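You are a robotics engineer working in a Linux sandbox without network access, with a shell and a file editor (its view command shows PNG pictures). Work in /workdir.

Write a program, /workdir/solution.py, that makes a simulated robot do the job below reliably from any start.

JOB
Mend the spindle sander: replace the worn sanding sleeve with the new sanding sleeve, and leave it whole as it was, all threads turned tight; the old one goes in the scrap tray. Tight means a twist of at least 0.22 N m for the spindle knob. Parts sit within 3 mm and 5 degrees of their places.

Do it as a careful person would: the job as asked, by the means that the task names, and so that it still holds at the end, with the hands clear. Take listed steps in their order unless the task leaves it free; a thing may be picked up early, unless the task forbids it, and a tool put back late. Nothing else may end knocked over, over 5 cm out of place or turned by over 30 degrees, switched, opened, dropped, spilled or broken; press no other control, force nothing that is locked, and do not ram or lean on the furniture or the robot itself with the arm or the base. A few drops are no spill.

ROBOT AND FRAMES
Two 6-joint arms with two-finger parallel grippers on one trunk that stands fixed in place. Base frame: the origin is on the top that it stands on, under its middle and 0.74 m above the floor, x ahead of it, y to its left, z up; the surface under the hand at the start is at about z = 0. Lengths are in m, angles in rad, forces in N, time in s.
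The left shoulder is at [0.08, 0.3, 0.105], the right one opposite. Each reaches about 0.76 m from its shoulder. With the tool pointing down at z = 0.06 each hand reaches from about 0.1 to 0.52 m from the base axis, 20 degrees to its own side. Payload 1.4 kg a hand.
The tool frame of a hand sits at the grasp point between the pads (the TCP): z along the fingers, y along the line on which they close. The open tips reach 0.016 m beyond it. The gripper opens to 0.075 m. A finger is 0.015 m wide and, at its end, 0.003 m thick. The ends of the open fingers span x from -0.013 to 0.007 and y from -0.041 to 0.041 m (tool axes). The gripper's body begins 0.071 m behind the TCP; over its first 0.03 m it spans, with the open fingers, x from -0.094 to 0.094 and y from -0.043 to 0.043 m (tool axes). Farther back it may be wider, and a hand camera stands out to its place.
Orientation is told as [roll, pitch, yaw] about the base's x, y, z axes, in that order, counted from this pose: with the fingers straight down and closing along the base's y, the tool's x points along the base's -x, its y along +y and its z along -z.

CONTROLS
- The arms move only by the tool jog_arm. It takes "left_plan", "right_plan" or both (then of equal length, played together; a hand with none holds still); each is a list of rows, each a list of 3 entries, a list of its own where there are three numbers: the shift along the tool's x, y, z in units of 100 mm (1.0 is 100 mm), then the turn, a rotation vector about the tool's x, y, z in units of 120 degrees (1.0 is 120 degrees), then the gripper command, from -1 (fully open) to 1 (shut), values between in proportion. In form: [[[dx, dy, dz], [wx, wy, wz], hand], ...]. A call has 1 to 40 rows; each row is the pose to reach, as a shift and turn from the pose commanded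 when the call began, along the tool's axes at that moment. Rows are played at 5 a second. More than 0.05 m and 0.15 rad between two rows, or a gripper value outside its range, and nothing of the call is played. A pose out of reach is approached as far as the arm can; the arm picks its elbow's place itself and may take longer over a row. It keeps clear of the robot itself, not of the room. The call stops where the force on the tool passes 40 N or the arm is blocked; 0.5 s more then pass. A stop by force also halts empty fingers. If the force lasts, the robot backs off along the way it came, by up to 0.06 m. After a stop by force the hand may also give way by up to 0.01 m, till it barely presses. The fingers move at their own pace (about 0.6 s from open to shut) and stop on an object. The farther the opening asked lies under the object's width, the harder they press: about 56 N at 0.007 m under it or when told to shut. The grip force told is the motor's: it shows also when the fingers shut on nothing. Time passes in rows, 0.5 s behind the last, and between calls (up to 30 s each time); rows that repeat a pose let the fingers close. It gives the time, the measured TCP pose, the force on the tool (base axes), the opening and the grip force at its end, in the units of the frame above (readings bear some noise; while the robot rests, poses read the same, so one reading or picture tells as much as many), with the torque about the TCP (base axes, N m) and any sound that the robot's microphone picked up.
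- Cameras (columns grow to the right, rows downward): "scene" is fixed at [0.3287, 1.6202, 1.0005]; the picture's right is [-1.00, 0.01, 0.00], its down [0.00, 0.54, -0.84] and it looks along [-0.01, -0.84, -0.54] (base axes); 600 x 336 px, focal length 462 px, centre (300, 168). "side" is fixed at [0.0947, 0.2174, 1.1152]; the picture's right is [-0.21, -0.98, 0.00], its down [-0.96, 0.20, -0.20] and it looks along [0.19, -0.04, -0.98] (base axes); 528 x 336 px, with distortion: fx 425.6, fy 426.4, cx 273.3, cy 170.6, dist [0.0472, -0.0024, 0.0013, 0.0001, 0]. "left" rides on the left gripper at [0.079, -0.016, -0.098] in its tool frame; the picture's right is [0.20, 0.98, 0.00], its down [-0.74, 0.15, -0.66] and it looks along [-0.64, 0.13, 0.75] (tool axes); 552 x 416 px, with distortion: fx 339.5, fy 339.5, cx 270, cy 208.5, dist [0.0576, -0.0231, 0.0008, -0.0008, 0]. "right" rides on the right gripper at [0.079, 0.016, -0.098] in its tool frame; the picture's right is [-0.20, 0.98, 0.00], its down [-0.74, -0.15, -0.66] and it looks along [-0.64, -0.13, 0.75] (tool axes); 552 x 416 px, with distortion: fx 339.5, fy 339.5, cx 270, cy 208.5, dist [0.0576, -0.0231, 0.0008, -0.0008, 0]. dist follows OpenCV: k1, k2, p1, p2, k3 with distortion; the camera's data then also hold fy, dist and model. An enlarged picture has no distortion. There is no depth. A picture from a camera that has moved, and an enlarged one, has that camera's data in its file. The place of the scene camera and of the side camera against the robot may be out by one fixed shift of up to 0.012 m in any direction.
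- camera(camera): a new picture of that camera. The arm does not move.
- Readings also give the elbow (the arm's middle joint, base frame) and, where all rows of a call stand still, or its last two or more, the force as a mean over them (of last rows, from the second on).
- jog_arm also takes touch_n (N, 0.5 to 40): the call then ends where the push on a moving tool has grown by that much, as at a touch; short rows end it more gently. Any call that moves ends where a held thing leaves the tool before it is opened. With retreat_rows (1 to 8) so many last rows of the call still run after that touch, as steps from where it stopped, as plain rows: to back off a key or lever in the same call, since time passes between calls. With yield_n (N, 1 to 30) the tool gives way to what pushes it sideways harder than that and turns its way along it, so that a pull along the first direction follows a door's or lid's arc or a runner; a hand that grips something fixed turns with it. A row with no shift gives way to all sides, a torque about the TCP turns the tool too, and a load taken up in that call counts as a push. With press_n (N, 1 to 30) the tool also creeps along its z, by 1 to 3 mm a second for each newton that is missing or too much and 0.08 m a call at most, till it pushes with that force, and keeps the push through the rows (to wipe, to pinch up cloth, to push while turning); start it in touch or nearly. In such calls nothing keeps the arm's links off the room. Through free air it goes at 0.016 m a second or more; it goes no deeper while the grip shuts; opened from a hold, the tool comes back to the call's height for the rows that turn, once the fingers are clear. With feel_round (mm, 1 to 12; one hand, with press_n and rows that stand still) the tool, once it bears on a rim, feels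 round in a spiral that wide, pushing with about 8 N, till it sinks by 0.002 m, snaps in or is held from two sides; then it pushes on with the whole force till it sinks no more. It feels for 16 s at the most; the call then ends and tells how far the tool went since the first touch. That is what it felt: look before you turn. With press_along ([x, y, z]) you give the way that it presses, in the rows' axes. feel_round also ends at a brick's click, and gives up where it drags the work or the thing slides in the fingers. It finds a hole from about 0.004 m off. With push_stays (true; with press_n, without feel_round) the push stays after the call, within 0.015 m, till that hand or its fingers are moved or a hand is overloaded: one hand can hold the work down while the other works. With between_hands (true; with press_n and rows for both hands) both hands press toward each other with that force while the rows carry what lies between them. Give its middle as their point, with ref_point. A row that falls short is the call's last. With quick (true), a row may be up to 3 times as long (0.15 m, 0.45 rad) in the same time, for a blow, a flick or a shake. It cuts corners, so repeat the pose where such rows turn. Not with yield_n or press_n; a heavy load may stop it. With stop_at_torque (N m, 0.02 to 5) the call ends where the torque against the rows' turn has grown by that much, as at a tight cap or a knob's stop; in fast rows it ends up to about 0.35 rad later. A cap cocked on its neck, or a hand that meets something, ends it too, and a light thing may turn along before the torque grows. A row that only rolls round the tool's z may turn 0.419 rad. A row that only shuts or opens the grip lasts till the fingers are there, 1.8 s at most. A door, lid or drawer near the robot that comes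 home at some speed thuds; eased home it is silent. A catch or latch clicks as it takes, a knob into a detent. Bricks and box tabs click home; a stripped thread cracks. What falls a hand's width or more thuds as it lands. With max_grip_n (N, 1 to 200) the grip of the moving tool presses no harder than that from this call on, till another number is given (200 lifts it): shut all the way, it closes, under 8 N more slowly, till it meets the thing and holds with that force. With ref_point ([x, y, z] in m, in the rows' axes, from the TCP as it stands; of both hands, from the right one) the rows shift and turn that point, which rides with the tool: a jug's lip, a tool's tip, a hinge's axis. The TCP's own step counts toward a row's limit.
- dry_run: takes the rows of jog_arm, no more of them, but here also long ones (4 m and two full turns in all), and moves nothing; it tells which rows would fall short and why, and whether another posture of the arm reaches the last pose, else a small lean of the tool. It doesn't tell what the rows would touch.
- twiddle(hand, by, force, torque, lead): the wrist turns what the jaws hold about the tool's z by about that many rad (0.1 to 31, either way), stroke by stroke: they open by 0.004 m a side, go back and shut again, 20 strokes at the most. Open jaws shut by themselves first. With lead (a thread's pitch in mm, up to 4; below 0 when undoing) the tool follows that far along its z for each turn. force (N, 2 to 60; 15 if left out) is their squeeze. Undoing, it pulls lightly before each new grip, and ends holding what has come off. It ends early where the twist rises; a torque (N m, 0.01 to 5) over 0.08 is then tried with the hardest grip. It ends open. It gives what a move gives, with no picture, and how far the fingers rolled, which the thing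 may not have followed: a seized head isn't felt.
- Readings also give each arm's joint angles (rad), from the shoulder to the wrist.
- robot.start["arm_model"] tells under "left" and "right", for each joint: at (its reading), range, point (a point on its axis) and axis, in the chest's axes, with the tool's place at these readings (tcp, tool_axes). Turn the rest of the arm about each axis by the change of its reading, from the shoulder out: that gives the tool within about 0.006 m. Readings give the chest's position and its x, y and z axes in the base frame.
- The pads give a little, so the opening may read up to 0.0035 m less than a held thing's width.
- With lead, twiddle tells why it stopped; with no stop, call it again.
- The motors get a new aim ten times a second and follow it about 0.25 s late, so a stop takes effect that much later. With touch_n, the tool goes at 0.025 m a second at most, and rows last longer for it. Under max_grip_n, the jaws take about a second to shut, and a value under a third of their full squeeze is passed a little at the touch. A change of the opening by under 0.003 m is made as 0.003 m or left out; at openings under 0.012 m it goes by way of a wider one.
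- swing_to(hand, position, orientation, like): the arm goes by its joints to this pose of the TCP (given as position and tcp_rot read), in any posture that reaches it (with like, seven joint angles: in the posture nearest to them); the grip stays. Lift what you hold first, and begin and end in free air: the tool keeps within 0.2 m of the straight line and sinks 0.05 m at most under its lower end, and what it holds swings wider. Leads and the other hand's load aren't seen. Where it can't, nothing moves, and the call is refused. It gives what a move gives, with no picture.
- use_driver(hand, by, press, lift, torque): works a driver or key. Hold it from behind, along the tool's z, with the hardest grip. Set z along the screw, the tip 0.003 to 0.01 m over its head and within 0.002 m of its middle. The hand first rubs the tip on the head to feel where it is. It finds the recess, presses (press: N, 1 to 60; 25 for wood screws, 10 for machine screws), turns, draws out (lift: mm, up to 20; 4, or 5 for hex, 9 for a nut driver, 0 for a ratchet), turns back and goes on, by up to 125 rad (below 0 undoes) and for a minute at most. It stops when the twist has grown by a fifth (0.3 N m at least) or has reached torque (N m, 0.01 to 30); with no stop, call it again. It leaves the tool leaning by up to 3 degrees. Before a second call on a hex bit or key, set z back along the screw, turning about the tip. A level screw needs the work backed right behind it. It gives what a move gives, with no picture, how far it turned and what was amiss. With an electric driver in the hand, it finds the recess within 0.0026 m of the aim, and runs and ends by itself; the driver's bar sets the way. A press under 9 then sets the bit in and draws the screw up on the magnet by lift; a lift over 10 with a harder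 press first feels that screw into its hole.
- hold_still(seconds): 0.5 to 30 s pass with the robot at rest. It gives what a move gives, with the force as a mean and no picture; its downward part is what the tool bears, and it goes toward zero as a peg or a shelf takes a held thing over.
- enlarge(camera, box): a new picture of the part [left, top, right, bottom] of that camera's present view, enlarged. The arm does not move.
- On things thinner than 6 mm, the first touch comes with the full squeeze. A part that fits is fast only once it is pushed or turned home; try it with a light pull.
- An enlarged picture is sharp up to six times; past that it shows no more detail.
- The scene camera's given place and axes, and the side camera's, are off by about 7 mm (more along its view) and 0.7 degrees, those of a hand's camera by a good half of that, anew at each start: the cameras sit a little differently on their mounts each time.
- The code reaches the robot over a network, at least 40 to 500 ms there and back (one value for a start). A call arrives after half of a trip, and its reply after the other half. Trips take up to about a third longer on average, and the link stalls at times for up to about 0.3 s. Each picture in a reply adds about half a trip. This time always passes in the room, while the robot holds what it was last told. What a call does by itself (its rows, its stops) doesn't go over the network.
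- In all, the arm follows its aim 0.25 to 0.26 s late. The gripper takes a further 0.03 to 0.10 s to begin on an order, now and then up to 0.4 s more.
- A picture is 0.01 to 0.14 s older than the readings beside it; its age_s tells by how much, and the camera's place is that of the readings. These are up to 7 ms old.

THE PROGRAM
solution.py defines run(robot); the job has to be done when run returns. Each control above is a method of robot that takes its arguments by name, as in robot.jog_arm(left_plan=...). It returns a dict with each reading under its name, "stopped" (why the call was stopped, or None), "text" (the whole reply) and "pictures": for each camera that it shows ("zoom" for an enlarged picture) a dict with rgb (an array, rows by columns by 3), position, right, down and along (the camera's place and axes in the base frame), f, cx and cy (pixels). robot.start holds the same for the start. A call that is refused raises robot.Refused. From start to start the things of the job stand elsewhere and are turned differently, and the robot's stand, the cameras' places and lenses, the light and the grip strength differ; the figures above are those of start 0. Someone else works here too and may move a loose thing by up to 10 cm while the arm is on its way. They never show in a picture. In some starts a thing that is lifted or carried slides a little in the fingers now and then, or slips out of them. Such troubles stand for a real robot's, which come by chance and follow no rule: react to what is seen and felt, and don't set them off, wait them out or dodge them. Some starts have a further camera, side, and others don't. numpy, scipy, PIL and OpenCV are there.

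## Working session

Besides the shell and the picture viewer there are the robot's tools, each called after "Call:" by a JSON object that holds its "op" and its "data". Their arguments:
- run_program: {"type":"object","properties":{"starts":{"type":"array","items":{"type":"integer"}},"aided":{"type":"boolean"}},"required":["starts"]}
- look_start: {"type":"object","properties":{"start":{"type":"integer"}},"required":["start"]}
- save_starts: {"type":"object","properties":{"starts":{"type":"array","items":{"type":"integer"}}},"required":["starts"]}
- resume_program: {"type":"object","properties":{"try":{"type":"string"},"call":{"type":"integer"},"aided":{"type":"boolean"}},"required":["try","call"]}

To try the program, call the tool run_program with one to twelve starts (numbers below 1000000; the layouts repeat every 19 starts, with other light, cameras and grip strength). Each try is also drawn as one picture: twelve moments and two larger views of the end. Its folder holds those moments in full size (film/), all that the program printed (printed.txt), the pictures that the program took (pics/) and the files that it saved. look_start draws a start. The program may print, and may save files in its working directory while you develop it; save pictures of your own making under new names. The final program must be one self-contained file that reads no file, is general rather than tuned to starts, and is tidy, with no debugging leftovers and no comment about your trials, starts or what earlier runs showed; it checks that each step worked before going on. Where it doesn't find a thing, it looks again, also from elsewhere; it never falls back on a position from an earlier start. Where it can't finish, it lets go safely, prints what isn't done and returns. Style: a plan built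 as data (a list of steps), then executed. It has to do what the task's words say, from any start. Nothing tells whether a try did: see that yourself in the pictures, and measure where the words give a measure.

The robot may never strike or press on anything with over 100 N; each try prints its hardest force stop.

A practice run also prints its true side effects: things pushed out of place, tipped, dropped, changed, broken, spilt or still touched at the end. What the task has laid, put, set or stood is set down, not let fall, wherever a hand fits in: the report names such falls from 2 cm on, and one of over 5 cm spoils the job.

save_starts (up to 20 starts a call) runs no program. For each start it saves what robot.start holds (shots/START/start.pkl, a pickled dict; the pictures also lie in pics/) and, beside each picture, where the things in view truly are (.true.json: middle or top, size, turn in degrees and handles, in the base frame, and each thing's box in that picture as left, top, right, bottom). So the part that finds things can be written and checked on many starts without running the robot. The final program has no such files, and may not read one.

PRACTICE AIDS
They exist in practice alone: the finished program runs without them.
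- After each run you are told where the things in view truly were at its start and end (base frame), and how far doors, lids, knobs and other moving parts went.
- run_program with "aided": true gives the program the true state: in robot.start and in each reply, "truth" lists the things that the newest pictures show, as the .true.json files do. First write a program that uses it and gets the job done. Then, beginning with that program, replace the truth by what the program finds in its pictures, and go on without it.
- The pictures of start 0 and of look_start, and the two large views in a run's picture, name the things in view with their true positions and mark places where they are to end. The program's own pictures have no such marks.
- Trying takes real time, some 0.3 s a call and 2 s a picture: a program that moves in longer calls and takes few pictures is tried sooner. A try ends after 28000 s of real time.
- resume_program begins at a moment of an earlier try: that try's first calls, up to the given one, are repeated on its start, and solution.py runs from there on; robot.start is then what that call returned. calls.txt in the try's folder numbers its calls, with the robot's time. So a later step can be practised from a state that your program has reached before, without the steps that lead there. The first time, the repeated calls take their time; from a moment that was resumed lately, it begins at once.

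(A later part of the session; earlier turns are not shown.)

View /workdir/dev/v.png

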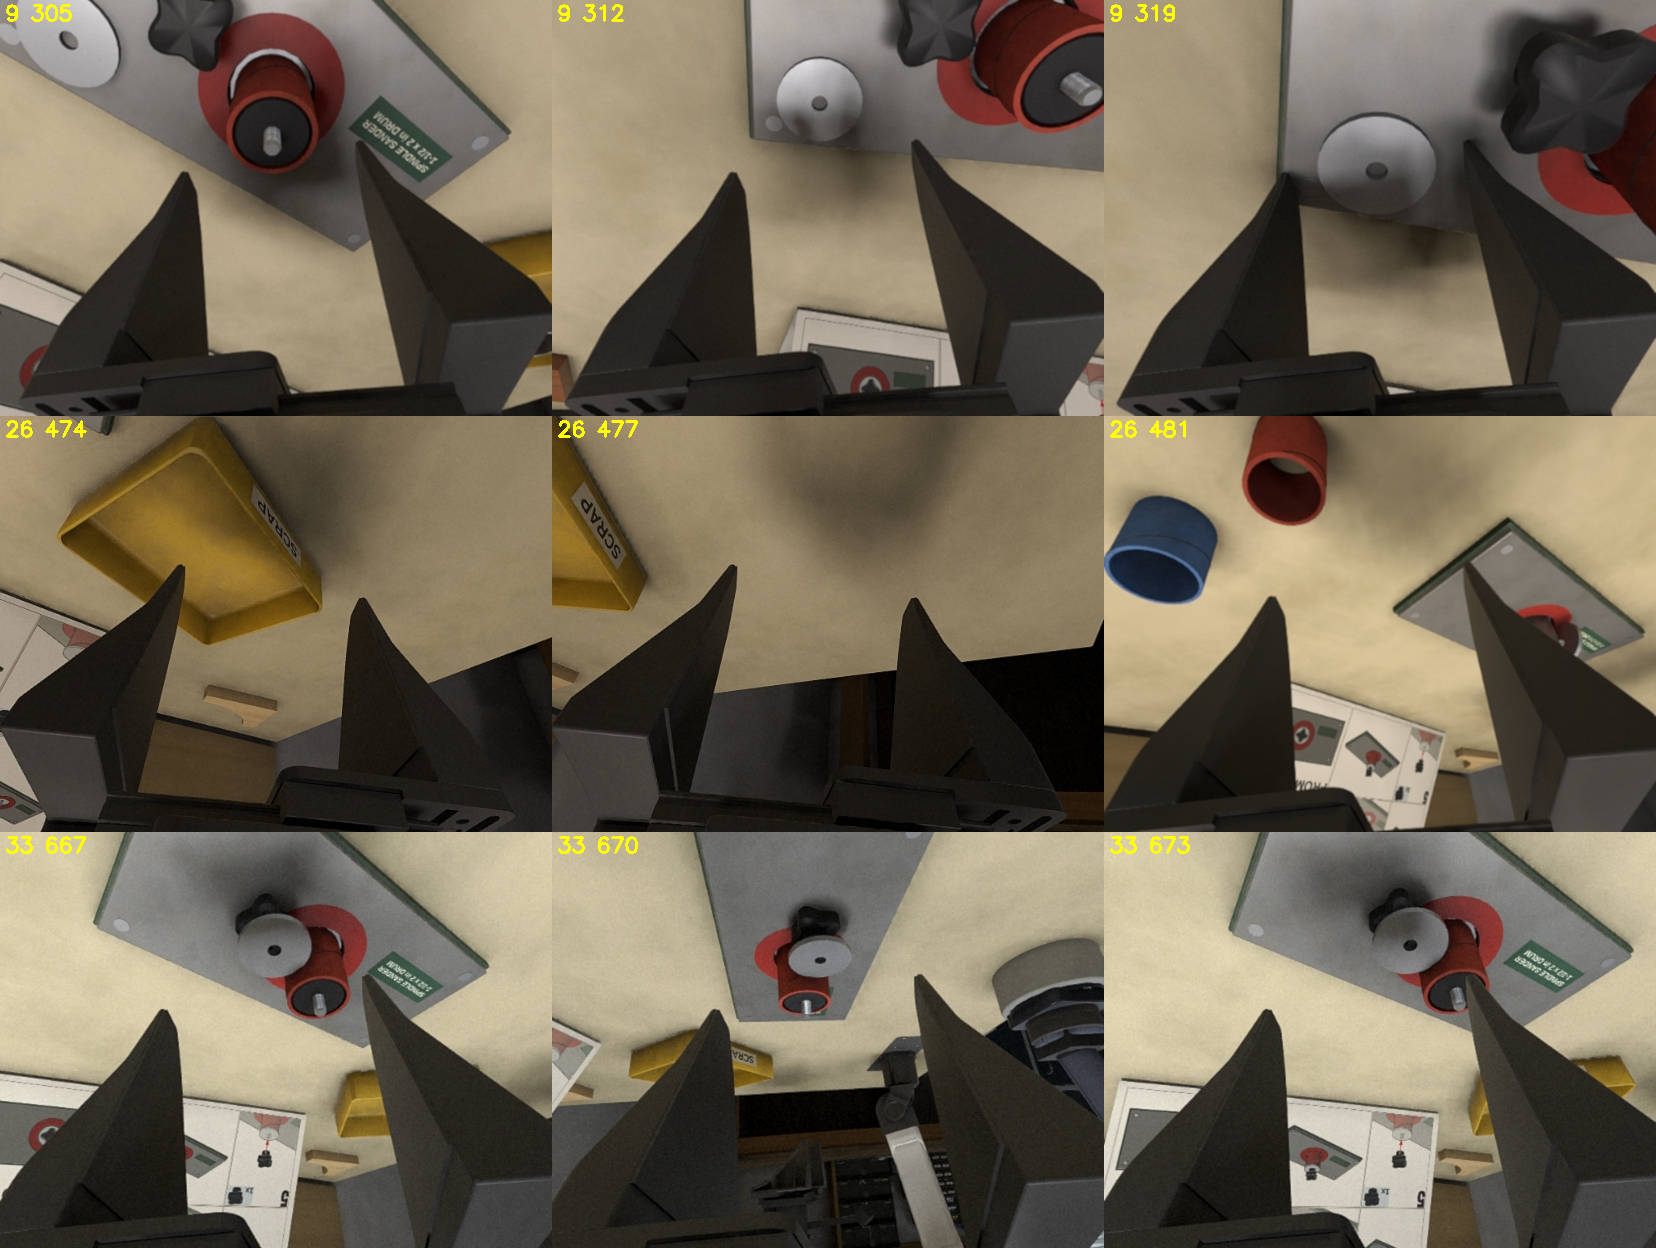

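```bash
cd /workdir; for s in 19 23 25; do grep -B7 "lies askew" runs/031_start$s/debug.txt | grep -v sight | cut -c1-170; done; grep -B6 -A8 "worn sleeve is not where" runs/031_start23/debug.txt | grep -v sight| cut -c1-170; cd dev;  export OPENBLAS_NUM_THREADS=1; python3 ov.py 031_start19,031_start23,031_start25,031_start17,031_start15 "name=='washer' and norm(v.pose.p)<0.14 and n>300" 300
```

```text
   [342] search washer share 0.98 n 73 at [310.6 263.7  13.8] tilt 0.2 err [ 0.   0.2 -0.1] yaw -68.0 truetilt 0 z [0.014, 0.018]
   [348] lower left 2.7 lag [1.6 0.2 7.1] miss [-0.7  0.  -2.7]
   [349] search washer share 0.99 n 83 at [310.7 263.4  13.3] tilt 0.2 err [ 0.1 -0.  -0.6] yaw -68.0 truetilt 0 z [0.014, 0.018]
   [351] closed left on washer 0.0448
   [355] settled [ 0.2  0.  -0.2]
put the washer back: the washer lies askew in the fingers
   [481] search washer share 0.98 n 74 at [304.3 221.1  13.4] tilt 0.2 err [-0.3  0.3 -0.5] yaw -79.0 truetilt 0 z [0.014, 0.018]
   [487] lower left 2.8 lag [ 0.8 -0.7  8.3] miss [-0.1 -0.1 -2.8]
   [488] search washer share 0.90 n 83 at [304.4 221.   13.5] tilt 0.2 err [-0.2  0.2 -0.4] yaw -79.0 truetilt 0 z [0.014, 0.018]
   [490] closed left on washer 0.0455
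   [495] settled [-0.  -0.  -0.1]
put the washer back: the washer lies askew in the fingers
   [377] search washer share 0.89 n 72 at [ 332.  -223.3   14. ] tilt 0.2 err [ 0.1 -0.6  0.1] yaw 175.0 truetilt 180 z [0.014, 0.018]
   [383] lower left 2.9 lag [ 1.1 -0.7  8.3] miss [-0.6  0.1 -2.9]
   [384] search washer share 0.94 n 83 at [ 331.7 -223.5   13.7] tilt 0.3 err [-0.2 -0.7 -0.2] yaw 175.0 truetilt 180 z [0.014, 0.018]
   [386] closed right on washer 0.0458
   [391] settled [-0.1  0.4  0. ]
put the washer back: the washer lies askew in the fingers
   [244] closed left on worn sleeve 0.0428
   [248] search scrap tray share 0.72 n 37 at [212.6 517.6   4.5] tilt 0.3 err [-13.1   1.9   4.5] yaw -81.0 truetilt 0 z [0.0, 0.04]
   [251] hold [-0.2  0.4 32.7] worn sleeve share 0.73 n 61 at [213.8 513.3  86.8] tilt 1.0 err [-8.4 -0.8  0.1] yaw 9.0 truetilt 1 z [0.086, 0.138]
   [258] lower left -0.0 lag [-0.3  1.8  2.5] miss [0.8 0.6 0. ]
   [261] lower left 12.2 lag [1.2 2.4 8.8] miss [ -0.8  -0.1 -12.2]
   [265] search worn sleeve share 0.00 n 133 at [211.5 514.7   4.9] tilt 2.1 err [-10.4   0.2   1.2] yaw 9.0 truetilt 0 z [0.004, 0.055]
put the worn sleeve in the scrap tray: the worn sleeve is not where it should be
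   [270] search worn sleeve share 0.47 n 45 at [219.6 543.2  27.7] tilt 89.8 err [-8.9  4.9 -1.4] yaw 9.0 truetilt 0 z [0.004, 0.055]
   [273] search worn sleeve share 0.00 n 128 at [210.4 513.3   4.1] tilt 2.0 err [-11.4  -1.    0.4] yaw 9.0 truetilt 0 z [0.004, 0.055]
   [276] search worn sleeve share 0.00 n 117 at [287.9 -43.    0.3] tilt 0.2 err [  65.3 -556.9   -3.4] yaw 9.0 truetilt 0 z [0.004, 0.055]
   [276] search worn sleeve share 0.00 n 112 at [299.4 -47.8  -0.4] tilt 0.2 err [  76.7 -561.6   -4.1] yaw 9.0 truetilt 0 z [0.004, 0.055]
   [279] spindle worn sleeve share 0.33 n 35 at [276.9 166.2   5.7] tilt 0.1 err [  54.4 -347.6    2. ] yaw 9.0 truetilt 0 z [0.004, 0.055]
   [279] search worn sleeve share 0.00 n 84 at [289.4 -32.8   0.6] tilt 0.0 err [  66.9 -546.6   -3.1] yaw 9.0 truetilt 0 z [0.004, 0.055]
8
```

View /workdir/dev/v.png

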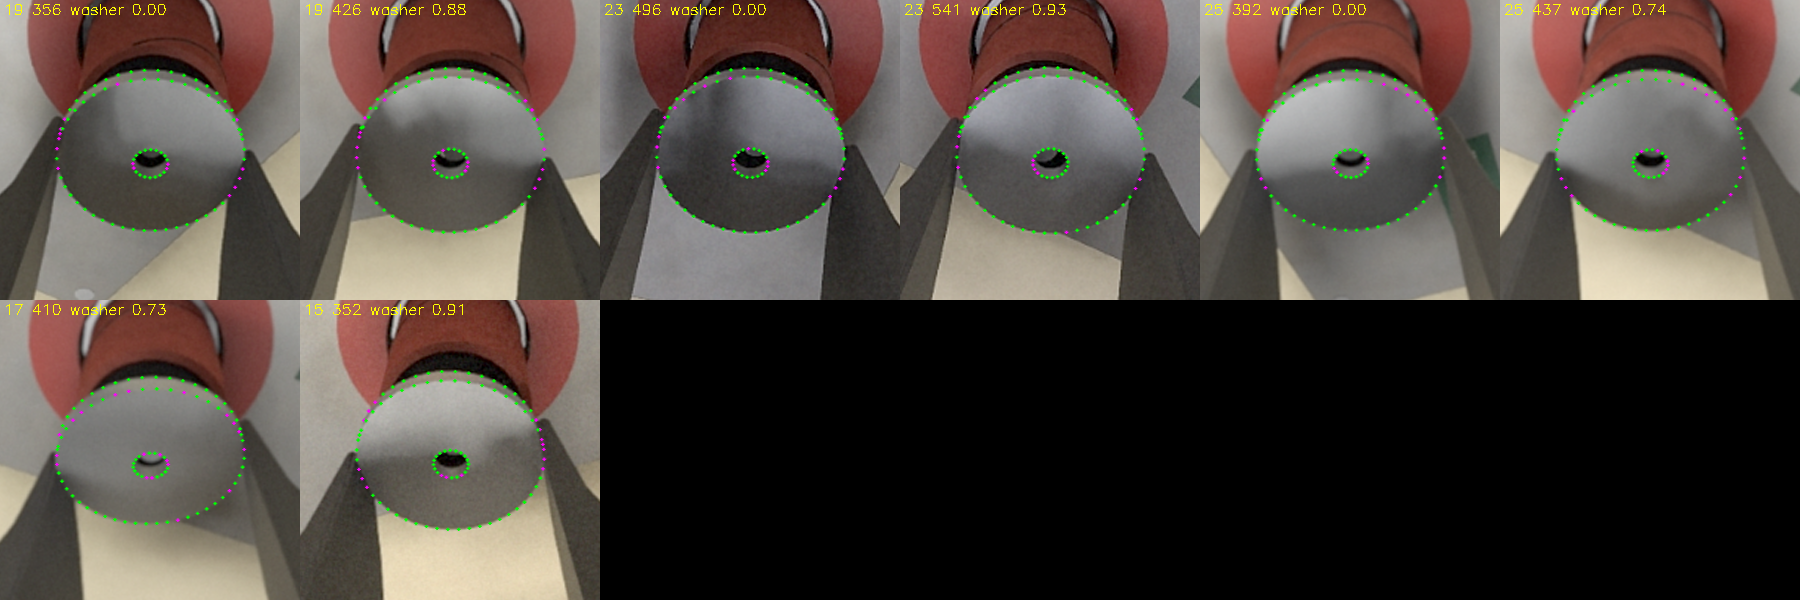

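```bash
cd /workdir && ls && wc -l src/* && cat mk.sh && cat src/p1_geometry.py src/p2_vision.py
```

```text
dev
mk.sh
pics
runs
shots
solution.py
src
start0
  124 src/p1_geometry.py
  227 src/p2_vision.py
  234 src/p3_things.py
  281 src/p4_arm.py
  482 src/p5_job.py
   45 src/p6_plan.py
 1393 total
#!/bin/bash
# usage: mk.sh [final | REPLAY UPTO]
cd /workdir
if [ "$1" = final ]; then cat src/p*.py > solution.py; exit; fi
cat src/p*.py dev/harness.py > solution.py
if [ -n "$1" ]; then echo "REPLAY, UPTO = '$1', $2" >> solution.py; else echo "REPLAY, UPTO = None, 0" >> solution.py; fi
echo "NOSIDE, VERBOSE, PROBE = ${NOSIDE:-False}, ${VERBOSE:-False}, ${PROBE:-False}" >> solution.py
echo "DROP = ${DROP:-None}" >> solution.py
"""Mend the spindle sander: swap the worn sanding sleeve for the new one.

The fixed cameras give the rough layout. The sander's plate, seen by the hand cameras, is the
reference for all fine work, and it is also the place where parts are parked and handed over.
"""
import copy
from collections import namedtuple
from itertools import islice, product

import cv2
import numpy as np
from numpy import pi
from numpy.linalg import norm
from scipy.optimize import lsq_linear
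from scipy.spatial.transform import Rotation

# ------------------------------------------------------------------------------ geometry

X, Y, Z = np.eye(3)
FLAT = X + Y
DOWN = np.diag([-1.0, 1.0, -1.0])


def turn(vector):
    return Rotation.from_rotvec(vector).as_matrix()


def turn_of(matrix):
    return Rotation.from_matrix(matrix).as_rotvec()


def squared_up(matrix):
    u, _, v = np.linalg.svd(matrix)
    return u @ v


def unit(vectors):
    return vectors / (norm(vectors, axis=-1, keepdims=True) + 1e-12)


def dot(a, b):
    return np.sum(a * b, axis=-1)


def wrap(angle, period=2 * pi):
    return (angle + period / 2) % period - period / 2


def bearing(vector):
    return np.arctan2(vector[1], vector[0])


def heading(angle):
    return np.array([np.cos(angle), np.sin(angle), 0])


def apart(a, b):
    """Distance as seen from above."""
    return norm((a - b) * FLAT, axis=-1)


def tool_axes(yaw, tilt=0.0):
    """Fingers down, turned by yaw, with their tips swung forward by tilt."""
    return turn(yaw * Z) @ turn(-tilt * Y) @ DOWN


def grid(halves, step):
    """Points that fill a box round the origin."""
    spans = [np.arange(-(half // step), half // step + 1) * step for half in halves]
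    return np.stack(np.meshgrid(*spans), -1).reshape(-1, 3)


class Pose:
    def __init__(self, p=(0, 0, 0), R=np.eye(3)):
        self.p, self.R = np.array(p, float), R

    def __matmul__(self, other):
        return Pose(self.place(other.p), self.R @ other.R)

    def __add__(self, shift):
        return Pose(self.p + shift, self.R)

    def inverse(self):
        return Pose(-self.p @ self.R, self.R.T)

    def place(self, points):
        return points @ self.R.T + self.p

    def turned(self, vector, pivot):
        R = turn(vector)
        return Pose(pivot + R @ (self.p - pivot), R @ self.R)

    def nudged(self, change, pivot=None):
        return self.turned(change[3:], self.p if pivot is None else pivot) + change[:3]

    def change_to(self, other):
        return np.r_[other.p - self.p, turn_of(other.R @ self.R.T)]

    def angle_to(self, other):
        return norm(self.change_to(other)[3:])

    def at_height(self, z):
        return Pose(self.p * FLAT + z * Z, self.R)

    def upright(self):
        return Pose(self.p, turn(bearing(self.R[:, 0]) * Z))


def swept(pose, angle, step=pi / 12):
    """The pose turned about the z axis, in small steps up to that angle."""
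    return [Pose(R=turn(yaw * Z)) @ pose for yaw in np.arange(0, angle - 0.01, step)]


def robust_fit(misses, x, spread, noise, outlier=1):
    """A few Gauss-Newton steps that keep x near its spread and ignore misses of many times the noise."""
    for _ in range(3):
        r = misses(x)
        J = np.stack([(misses(x + 1e-4 * step) - r) / 1e-4 for step in np.diag(spread)], 1)
        weight = 1 / (1 + (r / noise / outlier) ** 2) ** 2 / noise ** 2
        normal = J.T @ (J * weight[:, None]) + np.eye(len(x))
        x = x - spread * np.linalg.solve(normal, J.T @ (weight * r) + x / spread)
    return x


# ------------------------------------------------------------------------------ pictures

# How an edge shows: weights of red, green and blue (inside less outside), and of any change.
RED = np.array([1, -1, 0, 0.0])
YELLOW = np.array([0.5, 0.5, -1, 0])
GREY = np.array([-1, 0, 1, 0.0])
GREEN = np.array([-1, 0.5, 0, 0])
LIGHT = np.array([1, 1, 1, 0]) / 3
ANY = np.array([0, 0, 0, 0.58])

Edges = namedtuple("Edges", "points along outward look")
Fit = namedtuple("Fit", "pose count share")


def joined(groups):
    return Edges(*map(np.concatenate, zip(*groups)))


def chosen(edges, which):
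    return Edges(*(column[which] for column in edges))


def thinned(edges, count):
    return chosen(edges, slice(None, None, len(edges.points) // count + 1))


def best_fit(fits):
    return max(fits, key=lambda fit: fit.share, default=Fit(None, 0, 0))


def contrast(change, look):
    return dot(change, look[..., :3]) + look[..., 3] * norm(change, axis=-1)


def mean_seen(table):
    """The mean of each row's known values; a row with few of them counts for less."""
    return np.nansum(table, 1) / np.maximum(np.isfinite(table).sum(1), 0.6 * table.shape[1] + 1e-9)


class View:
    """A picture with its camera. Pixels that show nothing of use are NaN."""

    def __init__(self, picture):
        self.image = picture["rgb"].astype(np.float32)
        axes = np.c_[picture["right"], picture["down"], picture["along"]]
        self.pose = Pose(picture["position"], squared_up(axes))
        self.focal = np.array([picture["f"], picture.get("fy", picture["f"])])
        self.centre = np.array([picture["cx"], picture["cy"]]) - 0.5
        self.distortion = np.array(picture.get("dist", np.zeros(5)), float)
        self.size = np.array(self.image.shape[1::-1])
        self.light = np.log(np.median(self.image[::4, ::4, 1]) + 8)
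        self.maps = {}

    def seen_from(self, pose):
        view = copy.copy(self)
        view.pose = pose
        return view

    def pixels(self, points):
        d = (points - self.pose.p) @ self.pose.R
        x, y = (np.clip(d[..., i] / np.maximum(d[..., 2], 1e-3), -1.6, 1.6) for i in (0, 1))
        k1, k2, p1, p2, k3 = self.distortion
        r = np.minimum(x * x + y * y, 1.5)
        u = x * k + 2 * p1 * x * y + p2 * (r + 2 * x * x)
        v = y * k + 2 * p2 * x * y + p1 * (r + 2 * y * y)
        return np.stack([u, v], -1) * self.focal + self.centre

    def colours(self, pixels):
        """Interpolated colours at a table (rows, columns, 2) of pixels."""
        return cv2.remap(self.image, pixels.astype(np.float32), None, cv2.INTER_LINEAR,
                         borderMode=cv2.BORDER_CONSTANT, borderValue=(np.nan,) * 3)

    def tones(self, points):
        """Logarithms of the colours at any number of points, which exposure only shifts."""
        pixels = self.pixels(points).reshape(-1, 2)
        table = np.resize(pixels, (len(pixels) // 1000 + 1, 1000, 2))
        colours = self.colours(table).reshape(-1, 3)[:len(pixels)]
        return np.log(colours + 8).reshape(points.shape)

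    def blank(self, points):
        """Hides what lies within the hull of these points."""
        hull = cv2.convexHull(np.round(self.pixels(points)).astype(np.int32))
        cv2.fillConvexPoly(self.image, hull, (np.nan,) * 3)
        cv2.polylines(self.image, [hull], True, (np.nan,) * 3, 5)

    def eye(self, pose):
        """Where the camera is in a thing's frame."""
        return pose.inverse().place(self.pose.p)

    def pixel_size(self, point):
        return norm(point - self.pose.p) / self.focal[0]

    def ridges(self, slack):
        """For eight directions, how clearly a sharp edge runs that way within so many pixels, from 0 to 1."""
        if not self.maps:
            dy, dx = np.nan_to_num(np.gradient(cv2.GaussianBlur(self.image, (5, 5), 1.0), axis=(0, 1)))
            slopes = [norm(dy * c - dx * s, axis=2) for c, s, _ in ring(1.0, 16)[:8].astype(np.float32)]
            grain = np.median(slopes[0][slopes[0] > 0])
            self.maps["sharp"] = [np.clip((slope - cv2.GaussianBlur(slope, (0, 0), 2.5)) / grain - 0.3, 0, 1)
                                  * np.clip(2 - 4 * slopes[i - 4] / (slope + 1e-6), 0, 1)
                                  for i, slope in enumerate(slopes)]
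        if slack not in self.maps:
            disc = cv2.getStructuringElement(cv2.MORPH_ELLIPSE, (2 * slack + 1,) * 2)
            maps = [cv2.dilate(sharp, disc) + 0 * self.image[..., 0] for sharp in self.maps["sharp"]]
            self.maps[slack] = np.pad(maps, ((0, 0), (1, 1), (1, 1)), constant_values=np.nan)
        return self.maps[slack]

    def edge_scores(self, edges, pose, shifts, slack=1):
        """How well sharp edges of the picture follow a model's, for each of many shifts of the model."""
        points = pose.place(edges.points) + shifts[:, None]
        at = self.pixels(points)
        along = self.pixels(points + 1e-4 * edges.along @ pose.R.T) - at
        column, row = np.clip(np.rint(at) + 1, 0, self.size + 1).astype(int).T
        return mean_seen(self.ridges(slack)[np.rint(bearing(along.T) * 8 / pi).astype(int) % 8, row, column].T)

    def colour_scores(self, edges, pose, shifts, band):
        """How well the colours on the two sides of an outline suit it, for each of many shifts."""
        inside, outside = (self.tones(pose.place(edges.points + side * edges.outward) + shifts[:, None])
                           for side in (-band, band))
        return mean_seen(np.clip(contrast(inside - outside, edges.look), -0.5, 1))

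    def find_edges(self, pose, edges, reach):
        """Looks across each edge: where it is, its normal and whether it was found."""
        at = self.pixels(pose.place(edges.points))
        along = unit(self.pixels(pose.place(edges.points + 1e-4 * edges.along)) - at)
        normal = along[:, ::-1] * [-1, 1]
        outward = self.pixels(pose.place(edges.points + 1e-4 * edges.outward)) - at
        normal *= np.sign(dot(normal, outward))[:, None]
        offsets = np.arange(-reach - 2, reach + 2.01, 0.5)
        line = at[:, None] + offsets[:, None] * normal[:, None]
        profile = sum(self.colours(line + side * along[:, None]) for side in (-1, 0, 1)) / 3
        step = contrast(profile[:, :-4] - profile[:, 4:], edges.look[:, None])
        offsets, rows = offsets[2:-2], np.arange(len(at))
        visible = np.isfinite(step[:, len(offsets) // 2])
        step = np.nan_to_num(step)
        best = np.argmax((step * np.exp(-0.5 * (offsets / reach) ** 2))[:, 1:-1], 1) + 1
        for _ in range(2):
            best += (step[rows, best + 1] > step[rows, best]) * 1 - (step[rows, best - 1] > step[rows, best])
            best = np.clip(best, 1, len(offsets) - 2)
        before, peak, after = (step[rows, best + i] for i in (-1, 0, 1))
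        bend = np.minimum(before - 2 * peak + after, -1e-6)
        offset = offsets[best] + 0.25 * np.clip((before - after) / bend, -1, 1)
        found = visible & (peak > 4) & (peak >= before) & (peak >= after)
        return at + offset[:, None] * normal, normal, found

    def snap(self, model, pose, spread, reaches, pivot=None):
        """Moves a model, whose edges depend on the eye's place, onto the picture's edges."""
        change = np.zeros(6)
        for reach in reaches:
            now = pose.nudged(change, pivot)
            edges = model(self.eye(now))
            at, normal, found = self.find_edges(now, edges, reach)
            at, normal, points = at[found], normal[found], edges.points[found]

            def misses(x):
                return dot(self.pixels(pose.nudged(x, pivot).place(points)) - at, normal)

            change = robust_fit(misses, change, np.array(spread), reach / 3)
        count, pose = int(np.sum(abs(misses(change)) < reaches[-1] / 3.5)), pose.nudged(change, pivot)
        return Fit(pose, count, self.edge_scores(edges, pose, np.zeros((1, 3)))[0])


# ------------------------------------------------------------------------------ shapes

def ring(radius, count, z=0.0):
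    """Points round the z axis; the radius may be a function of the angle."""
    angle = np.arange(count) * 2 * pi / count
    radius = radius(angle) if callable(radius) else radius
    return np.c_[radius * np.cos(angle), radius * np.sin(angle), np.full(count, z)]


def oblong(half, count):
    """A rectangle with rounded corners."""
    return ring(lambda angle: norm([np.cos(angle) / half[0], np.sin(angle) / half[1]], 20, 0) ** -1, count)


def circle_edges(centre, radius, count, look):
    outward = ring(1.0, count)
    return Edges(centre + radius * outward, np.cross(Z, outward), outward, np.tile(look, (count, 1)))


def line_edges(a, b, outward, count, look):
    a, b = np.array(a), np.array(b)
    points = np.linspace(a, b, count + 2)[1:-1]
    return Edges(points, *(np.tile(v, (count, 1)) for v in (unit(b - a), outward, look)))


class Solid:
    """Upright prisms, each (outline, bottom, top), as edge points between two faces."""

    def __init__(self, *prisms):
        rows = []
        for outline, bottom, top in prisms:
            ahead = unit(np.roll(outline, -1, 0) - outline)
            behind = np.roll(ahead, 1, 0)
            along, up = unit(ahead + behind), np.tile(Z, (len(outline), 1))
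            side = np.cross(along, Z)
            rows += [(outline + top * Z, along, side, up), (outline + bottom * Z, along, side, -up)]
            levels = int(np.clip((top - bottom) / np.median(norm(np.diff(outline, axis=0), axis=1)), 1, 12))
            for z in bottom + (np.arange(levels) + 0.5) / levels * (top - bottom):
                rows.append((outline + z * Z, up, np.cross(ahead, Z), np.cross(behind, Z)))
        self.prisms = prisms
        self.points, self.along, *self.faces = map(np.concatenate, zip(*rows))
        self.outward = unit(sum(self.faces))

    def contains(self, points):
        inside = np.zeros(points.shape[:-1], bool)
        angle = np.arctan2(points[..., 1], points[..., 0])
        for outline, bottom, top in self.prisms:
            radius = np.interp(angle, bearing(outline.T), norm(outline, axis=1), period=2 * pi)
            inside |= (apart(points, 0) < radius) & (bottom < points[..., 2]) & (points[..., 2] < top)
        return inside

    def outline(self, eye, look):
        """The edges that stand against the background."""
        edges = Edges(self.points, self.along, self.outward, np.tile(look, (len(self.points), 1)))
        first, second = (dot(face, eye - self.points) > 0 for face in self.faces)
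        edges = chosen(edges, first != second)
        sight = unit(eye - edges.points)
        across = unit(np.cross(edges.along, sight))
        across *= np.sign(dot(across, edges.outward))[:, None]
        steps = np.linspace(-0.04, 0.04, 41)[:, None, None]
        covered = self.contains(edges.points + 0.0006 * across + steps * sight).any(0)
        return chosen(edges._replace(outward=across), ~covered)
```

```bash
cd /workdir && cat src/p3_things.py
```

```text
# ------------------------------------------------------------------------------ things

PLATE_TOP, PLATE_HALF = 0.014, (0.0659, 0.1359)
DRUM_TOP, ROD_TOP = 0.059, 0.073
TRAY_FLOOR, TRAY_RIM, TRAY_HALF = 0.004, 0.04, (0.0825, 0.0675)
PITCH = 0.00125


def plate_edges(eye):
    """The red ring, green label, screws and rim of the sander's plate, round the spindle's foot."""
    top = PLATE_TOP * Z
    label = np.array([[-0.038, 0.05, 0], [-0.012, 0.05, 0], [-0.012, 0.12, 0], [-0.038, 0.12, 0]]) + top
    groups = [circle_edges(top, 0.042, 72, RED)]
    groups += [line_edges(label[i], label[(i + 1) % 4], outward, count, GREEN)
               for i, (outward, count) in enumerate([(-Y, 6), (X, 14), (Y, 6), (-X, 14)])]
    groups += [circle_edges(top + [x, y, 0], 0.0048, 12, LIGHT)
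               for x, y in product((-0.0541, 0.0541), (-0.1243, 0.1243))]
    for outward, along in ((X, Y), (-X, Y), (Y, X), (-Y, X)):
        out, length = (abs(axis[:2] @ PLATE_HALF) for axis in (outward, along))
        rims = [(out, PLATE_TOP), (out + 0.0041, 0.0064), (out + 0.0041, 0.001)]
        out, z = max(rims, key=lambda rim: (rim[0] - eye @ outward) / (eye[2] - rim[1]))
        middle = out * outward + z * Z
        groups.append(line_edges(middle - length * along, middle + length * along, outward,
                                 round(length * 300), GREY))
    return joined(groups)


class Thing:
    """Something to find. Its frame lies in the middle of its foot, z up its axis.

    Its look tells how it stands out. Its tint bounds the logarithms of red over green, of blue over
    green, and of green over the picture's usual green; pure is the share of its face that must keep to them.
    """
    step = 0.004            # of the search grid
    enough = 0.5            # the share of its edges that must show
    pose = None             # where it was last seen

    def __init__(self, name, look, tint, pure):
        self.name, self.look, self.tint, self.pure = name, look, tint, pure
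        self.body = self.solid(48)

    def edges(self, eye):
        return self.body.outline(eye, self.look + 0.4 * ANY)

    def rests(self):
        """The ways it can lie on a level top, with its middle over the origin."""
        return [Pose()]

    def tinted(self, view, fit):
        """The fit, or none of it where the colours are wrong."""
        edges = self.body.outline(view.eye(fit.pose), self.look)
        inside = [edges.points - depth * edges.outward for depth in (0.001, 0.003, 0.006)]
        tones = view.tones(fit.pose.place(np.concatenate(inside)))
        red, green, blue = tones[np.isfinite(tones[:, 0])].T
        tints, (low, high) = np.c_[red - green, blue - green, green - view.light], np.transpose(self.tint)
        right = np.all((low < tints) & (tints < high), axis=1)
        return fit if right.sum() > self.pure * max(len(right), 30) else fit._replace(share=0)

    def fit(self, view, pose, spread):
        """Fits it to the picture; the spread tells how far each of its six freedoms may be out."""
        pixels = max(spread[:3]) / view.pixel_size(pose.p)
        reaches = [reach for reach in (20, 13, 8, 5) if reach < 2 * pixels] + [3, 3]
        return self.tinted(view, view.snap(self.edges, pose, spread, reaches))

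    def refine(self, view, pose):
        """Slides and turns it on its support till it fits."""
        return self.fit(view, pose, [self.step, self.step, 0.002, 0.01, 0.01, 0.15])

    def scores(self, view, rest, places, step):
        """How much each of some places close together looks as if it lay there."""
        middle = rest + places.mean(0)
        eye, pixel = view.eye(middle), view.pixel_size(middle.p)
        return (view.edge_scores(thinned(self.edges(eye), 48), rest, places, round(0.6 * step / pixel))
                + view.colour_scores(thinned(self.body.outline(eye, self.look), 20), rest, places, 0.6 * step) / 2)

    def search(self, view, middle, half, level):
        """The best fit anywhere in a square; level gives the height of the support at a place, or NaN."""
        step, rests = max(self.step, 2.5 * view.pixel_size(middle)), self.rests()
        places = middle * FLAT + grid((half + step / 2, half + step / 2, 0), step)
        places[:, 2] = level(places)
        places = places[np.all(abs(view.pixels(places) - view.size / 2) < view.size * 0.6, axis=1)]
        patches = np.rint(3 * unit(places - view.pose.p)) @ [1, 10, 100]
        scores = np.zeros((len(rests), len(places)))
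        for (row, rest), patch in product(enumerate(rests), set(patches)):
            scores[row, patches == patch] = self.scores(view, rest, places[patches == patch], step)
        fits = []
        for _ in range(min(8, scores.size)):
            row, column = np.unravel_index(np.argmax(scores), scores.shape)
            fits.append(self.refine(view, rests[row] + places[column]))
            near = apart(places, places[column]) < 3 * step
            scores[:, near] -= 0.03
            scores[row, near] = -1
        return best_fit(fits)


class Sander(Thing):
    """Sought by the red ring on its plate."""
    radius, enough = 0.042, 0.45

    def solid(self, count):
        return Solid((ring(self.radius, count), PLATE_TOP - 0.001, PLATE_TOP))

    def edges(self, eye):
        return plate_edges(eye)

    def scores(self, view, rest, places, step):
        return view.colour_scores(circle_edges(PLATE_TOP * Z, self.radius, 24, RED), rest, places, 0.6 * step)

    def refine(self, view, pose):
        plate = Solid((oblong(PLATE_HALF, 48), 0, PLATE_TOP))
        best = max((rest + pose.p for rest in swept(Pose(), pi, 0.05)), key=lambda pose: view.colour_scores(
            plate.outline(view.eye(pose), GREY), pose, np.zeros((1, 3)), 0.008)[0])
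        return best_fit(self.fit(view, best @ end, [0.02, 0.02, 0.01, 0.06, 0.06, 0.1])
                        for end in swept(Pose(), 2 * pi, pi))


class Tray(Thing):
    radius, step, enough = 0.1, 0.012, 0.4

    def solid(self, count):
        return Solid((oblong(TRAY_HALF, 2 * count), 0, TRAY_RIM))

    def rests(self):
        return swept(Pose(), pi)


class Part(Thing):
    """A part of the spindle. Its foot meets the spindle at the height mouth and goes down to seat.

    Each of its holds is a height over its foot, a tilt of the tool and how far beyond the TCP it is gripped.
    """
    grips_round = 24        # how many ways round its axis it offers the same grip
    reversible = True       # whether its two ends are alike
    upset = False           # whether it may have tipped over
    fallen = False          # whether it came to its place by slipping out of the fingers

    def fit(self, view, pose, spread):
        """Tries all turns and shifts within the spread first, as shadows would lead a fit from afar astray."""
        shifts, rated = grid(spread[:3], 0.00099), []
        for change in grid(spread[3:], 0.12):
            start = pose.turned(change, self.middle(pose))
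            scores = view.edge_scores(self.edges(view.eye(start)), start, shifts)
            start += shifts[np.argmax(scores - 0.04 * norm(shifts / spread[:3], axis=1))]
            fit = view.snap(self.edges, start, np.minimum(spread, np.repeat([0.002, 0.06], 3)), (4, 3, 3))
            rated.append((fit.share + fit.count / 200 - 0.1 * norm(change[:2] / spread[3:5]), fit))
        return self.tinted(view, max(rated, key=lambda pair: pair[0])[1])

    def standing(self):
        return [Pose()]

    def lying(self):
        """How it can lie by itself other than upright."""
        return []

    def on_side(self, axis_height):
        return Pose([-self.height / 2, 0, axis_height], turn(pi / 2 * Y))

    def rests(self):
        return self.standing() + [pose for rest in self.lying() * int(self.upset) for pose in swept(rest, 2 * pi)]

    def alike(self, pose):
        """Its other frames, which leave it just where it is."""
        ends = [pose] + [pose @ Pose(self.height * Z, DOWN)] * self.reversible
        return [end @ Pose(R=turn(2 * pi * i / self.grips_round * Z)) for end in ends for i in range(self.grips_round)]

    def middle(self, pose):
        return pose.place(self.height / 2 * Z)

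    def span(self, pose):
        """The heights of its lowest and highest points."""
        heights = pose.place(self.body.points)[:, 2]
        return heights.min(), heights.max()

    def grip(self, height, tilt, bite):
        """The tool's pose, in the part's frame, when it grips the part."""
        axes = tool_axes(0, tilt)
        return Pose(height * Z - bite * axes[:, 2], axes)


class Sleeve(Part):
    radius, bore, height = 0.022, 0.0193, 0.0506
    mouth, seat = DRUM_TOP, 0.008
    width, force, enough = 0.0416, 15, 0.6
    holds = [*product((0.034, 0.052), (0, 0.2, 0.4, -0.3, 0.6, -0.5), [0]), (0.036, 0.9, 0), (0.036, -0.75, 0),
             (height / 2, pi / 2, 0)]

    def solid(self, count):
        return Solid((ring(self.radius, count), 0, self.height))

    def lying(self):
        return [self.on_side(self.radius)]

    def edges(self, eye):
        end = self.height * Z * (eye[2] > self.height / 2)
        rim = circle_edges(end, self.radius, 48, LIGHT)
        rim = chosen(rim, dot(rim.outward, eye - rim.points) > 0)
        opening = [rim, circle_edges(end, self.bore, 48, -LIGHT)] * (not 0 < eye[2] < self.height)
        return joined([self.body.outline(eye, ANY)] + opening)


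class Washer(Part):
    radius, bore, height = 0.0234, 0.0044, 0.0042
    mouth, seat = ROD_TOP, DRUM_TOP
    width, force, enough = 0.045, 35, 0.57
    holds = list(product([0], (0, 0.2, -0.2, 0.4), [0.013]))

    def solid(self, count):
        return Solid((ring(self.radius, max(count, 20)), 0, self.height))

    def edges(self, eye):
        rim = circle_edges(self.height * Z, self.radius, 48, ANY)
        rim = chosen(rim, dot(rim.outward, eye - rim.points) > 0)
        return joined([self.body.outline(eye, ANY), rim, circle_edges(self.height * Z, self.bore, 20, ANY)])


class Knob(Part):
    radius, hub, neck, height = 0.02, 0.009, 0.0164, 0.0265
    mouth, seat, tight = ROD_TOP, 0.07, 0.063
    width, force, enough = 0.031, 30, 0.5
    holds = [*product([0.022], (0, 0.2, 0.4, -0.3), [0]),
             *product([0.0215], (0.8, -0.8, 0.7, -0.7, -pi / 2, pi / 2, pi - 0.8, 0.8 - pi, pi), [0.007])]
    grips_round, reversible = 4, False

    def solid(self, count):
        star = ring(lambda angle: 0.0165 - 0.0032 * np.cos(4 * angle), max(count, 16))
        return Solid((star, self.neck, self.height), (ring(self.hub, count * 2 // 3), 0, self.neck))

    def standing(self):
        return swept(Pose(), pi / 2)

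    def lying(self):
        return [self.on_side(0.0158), Pose(self.height * Z, DOWN)]
```

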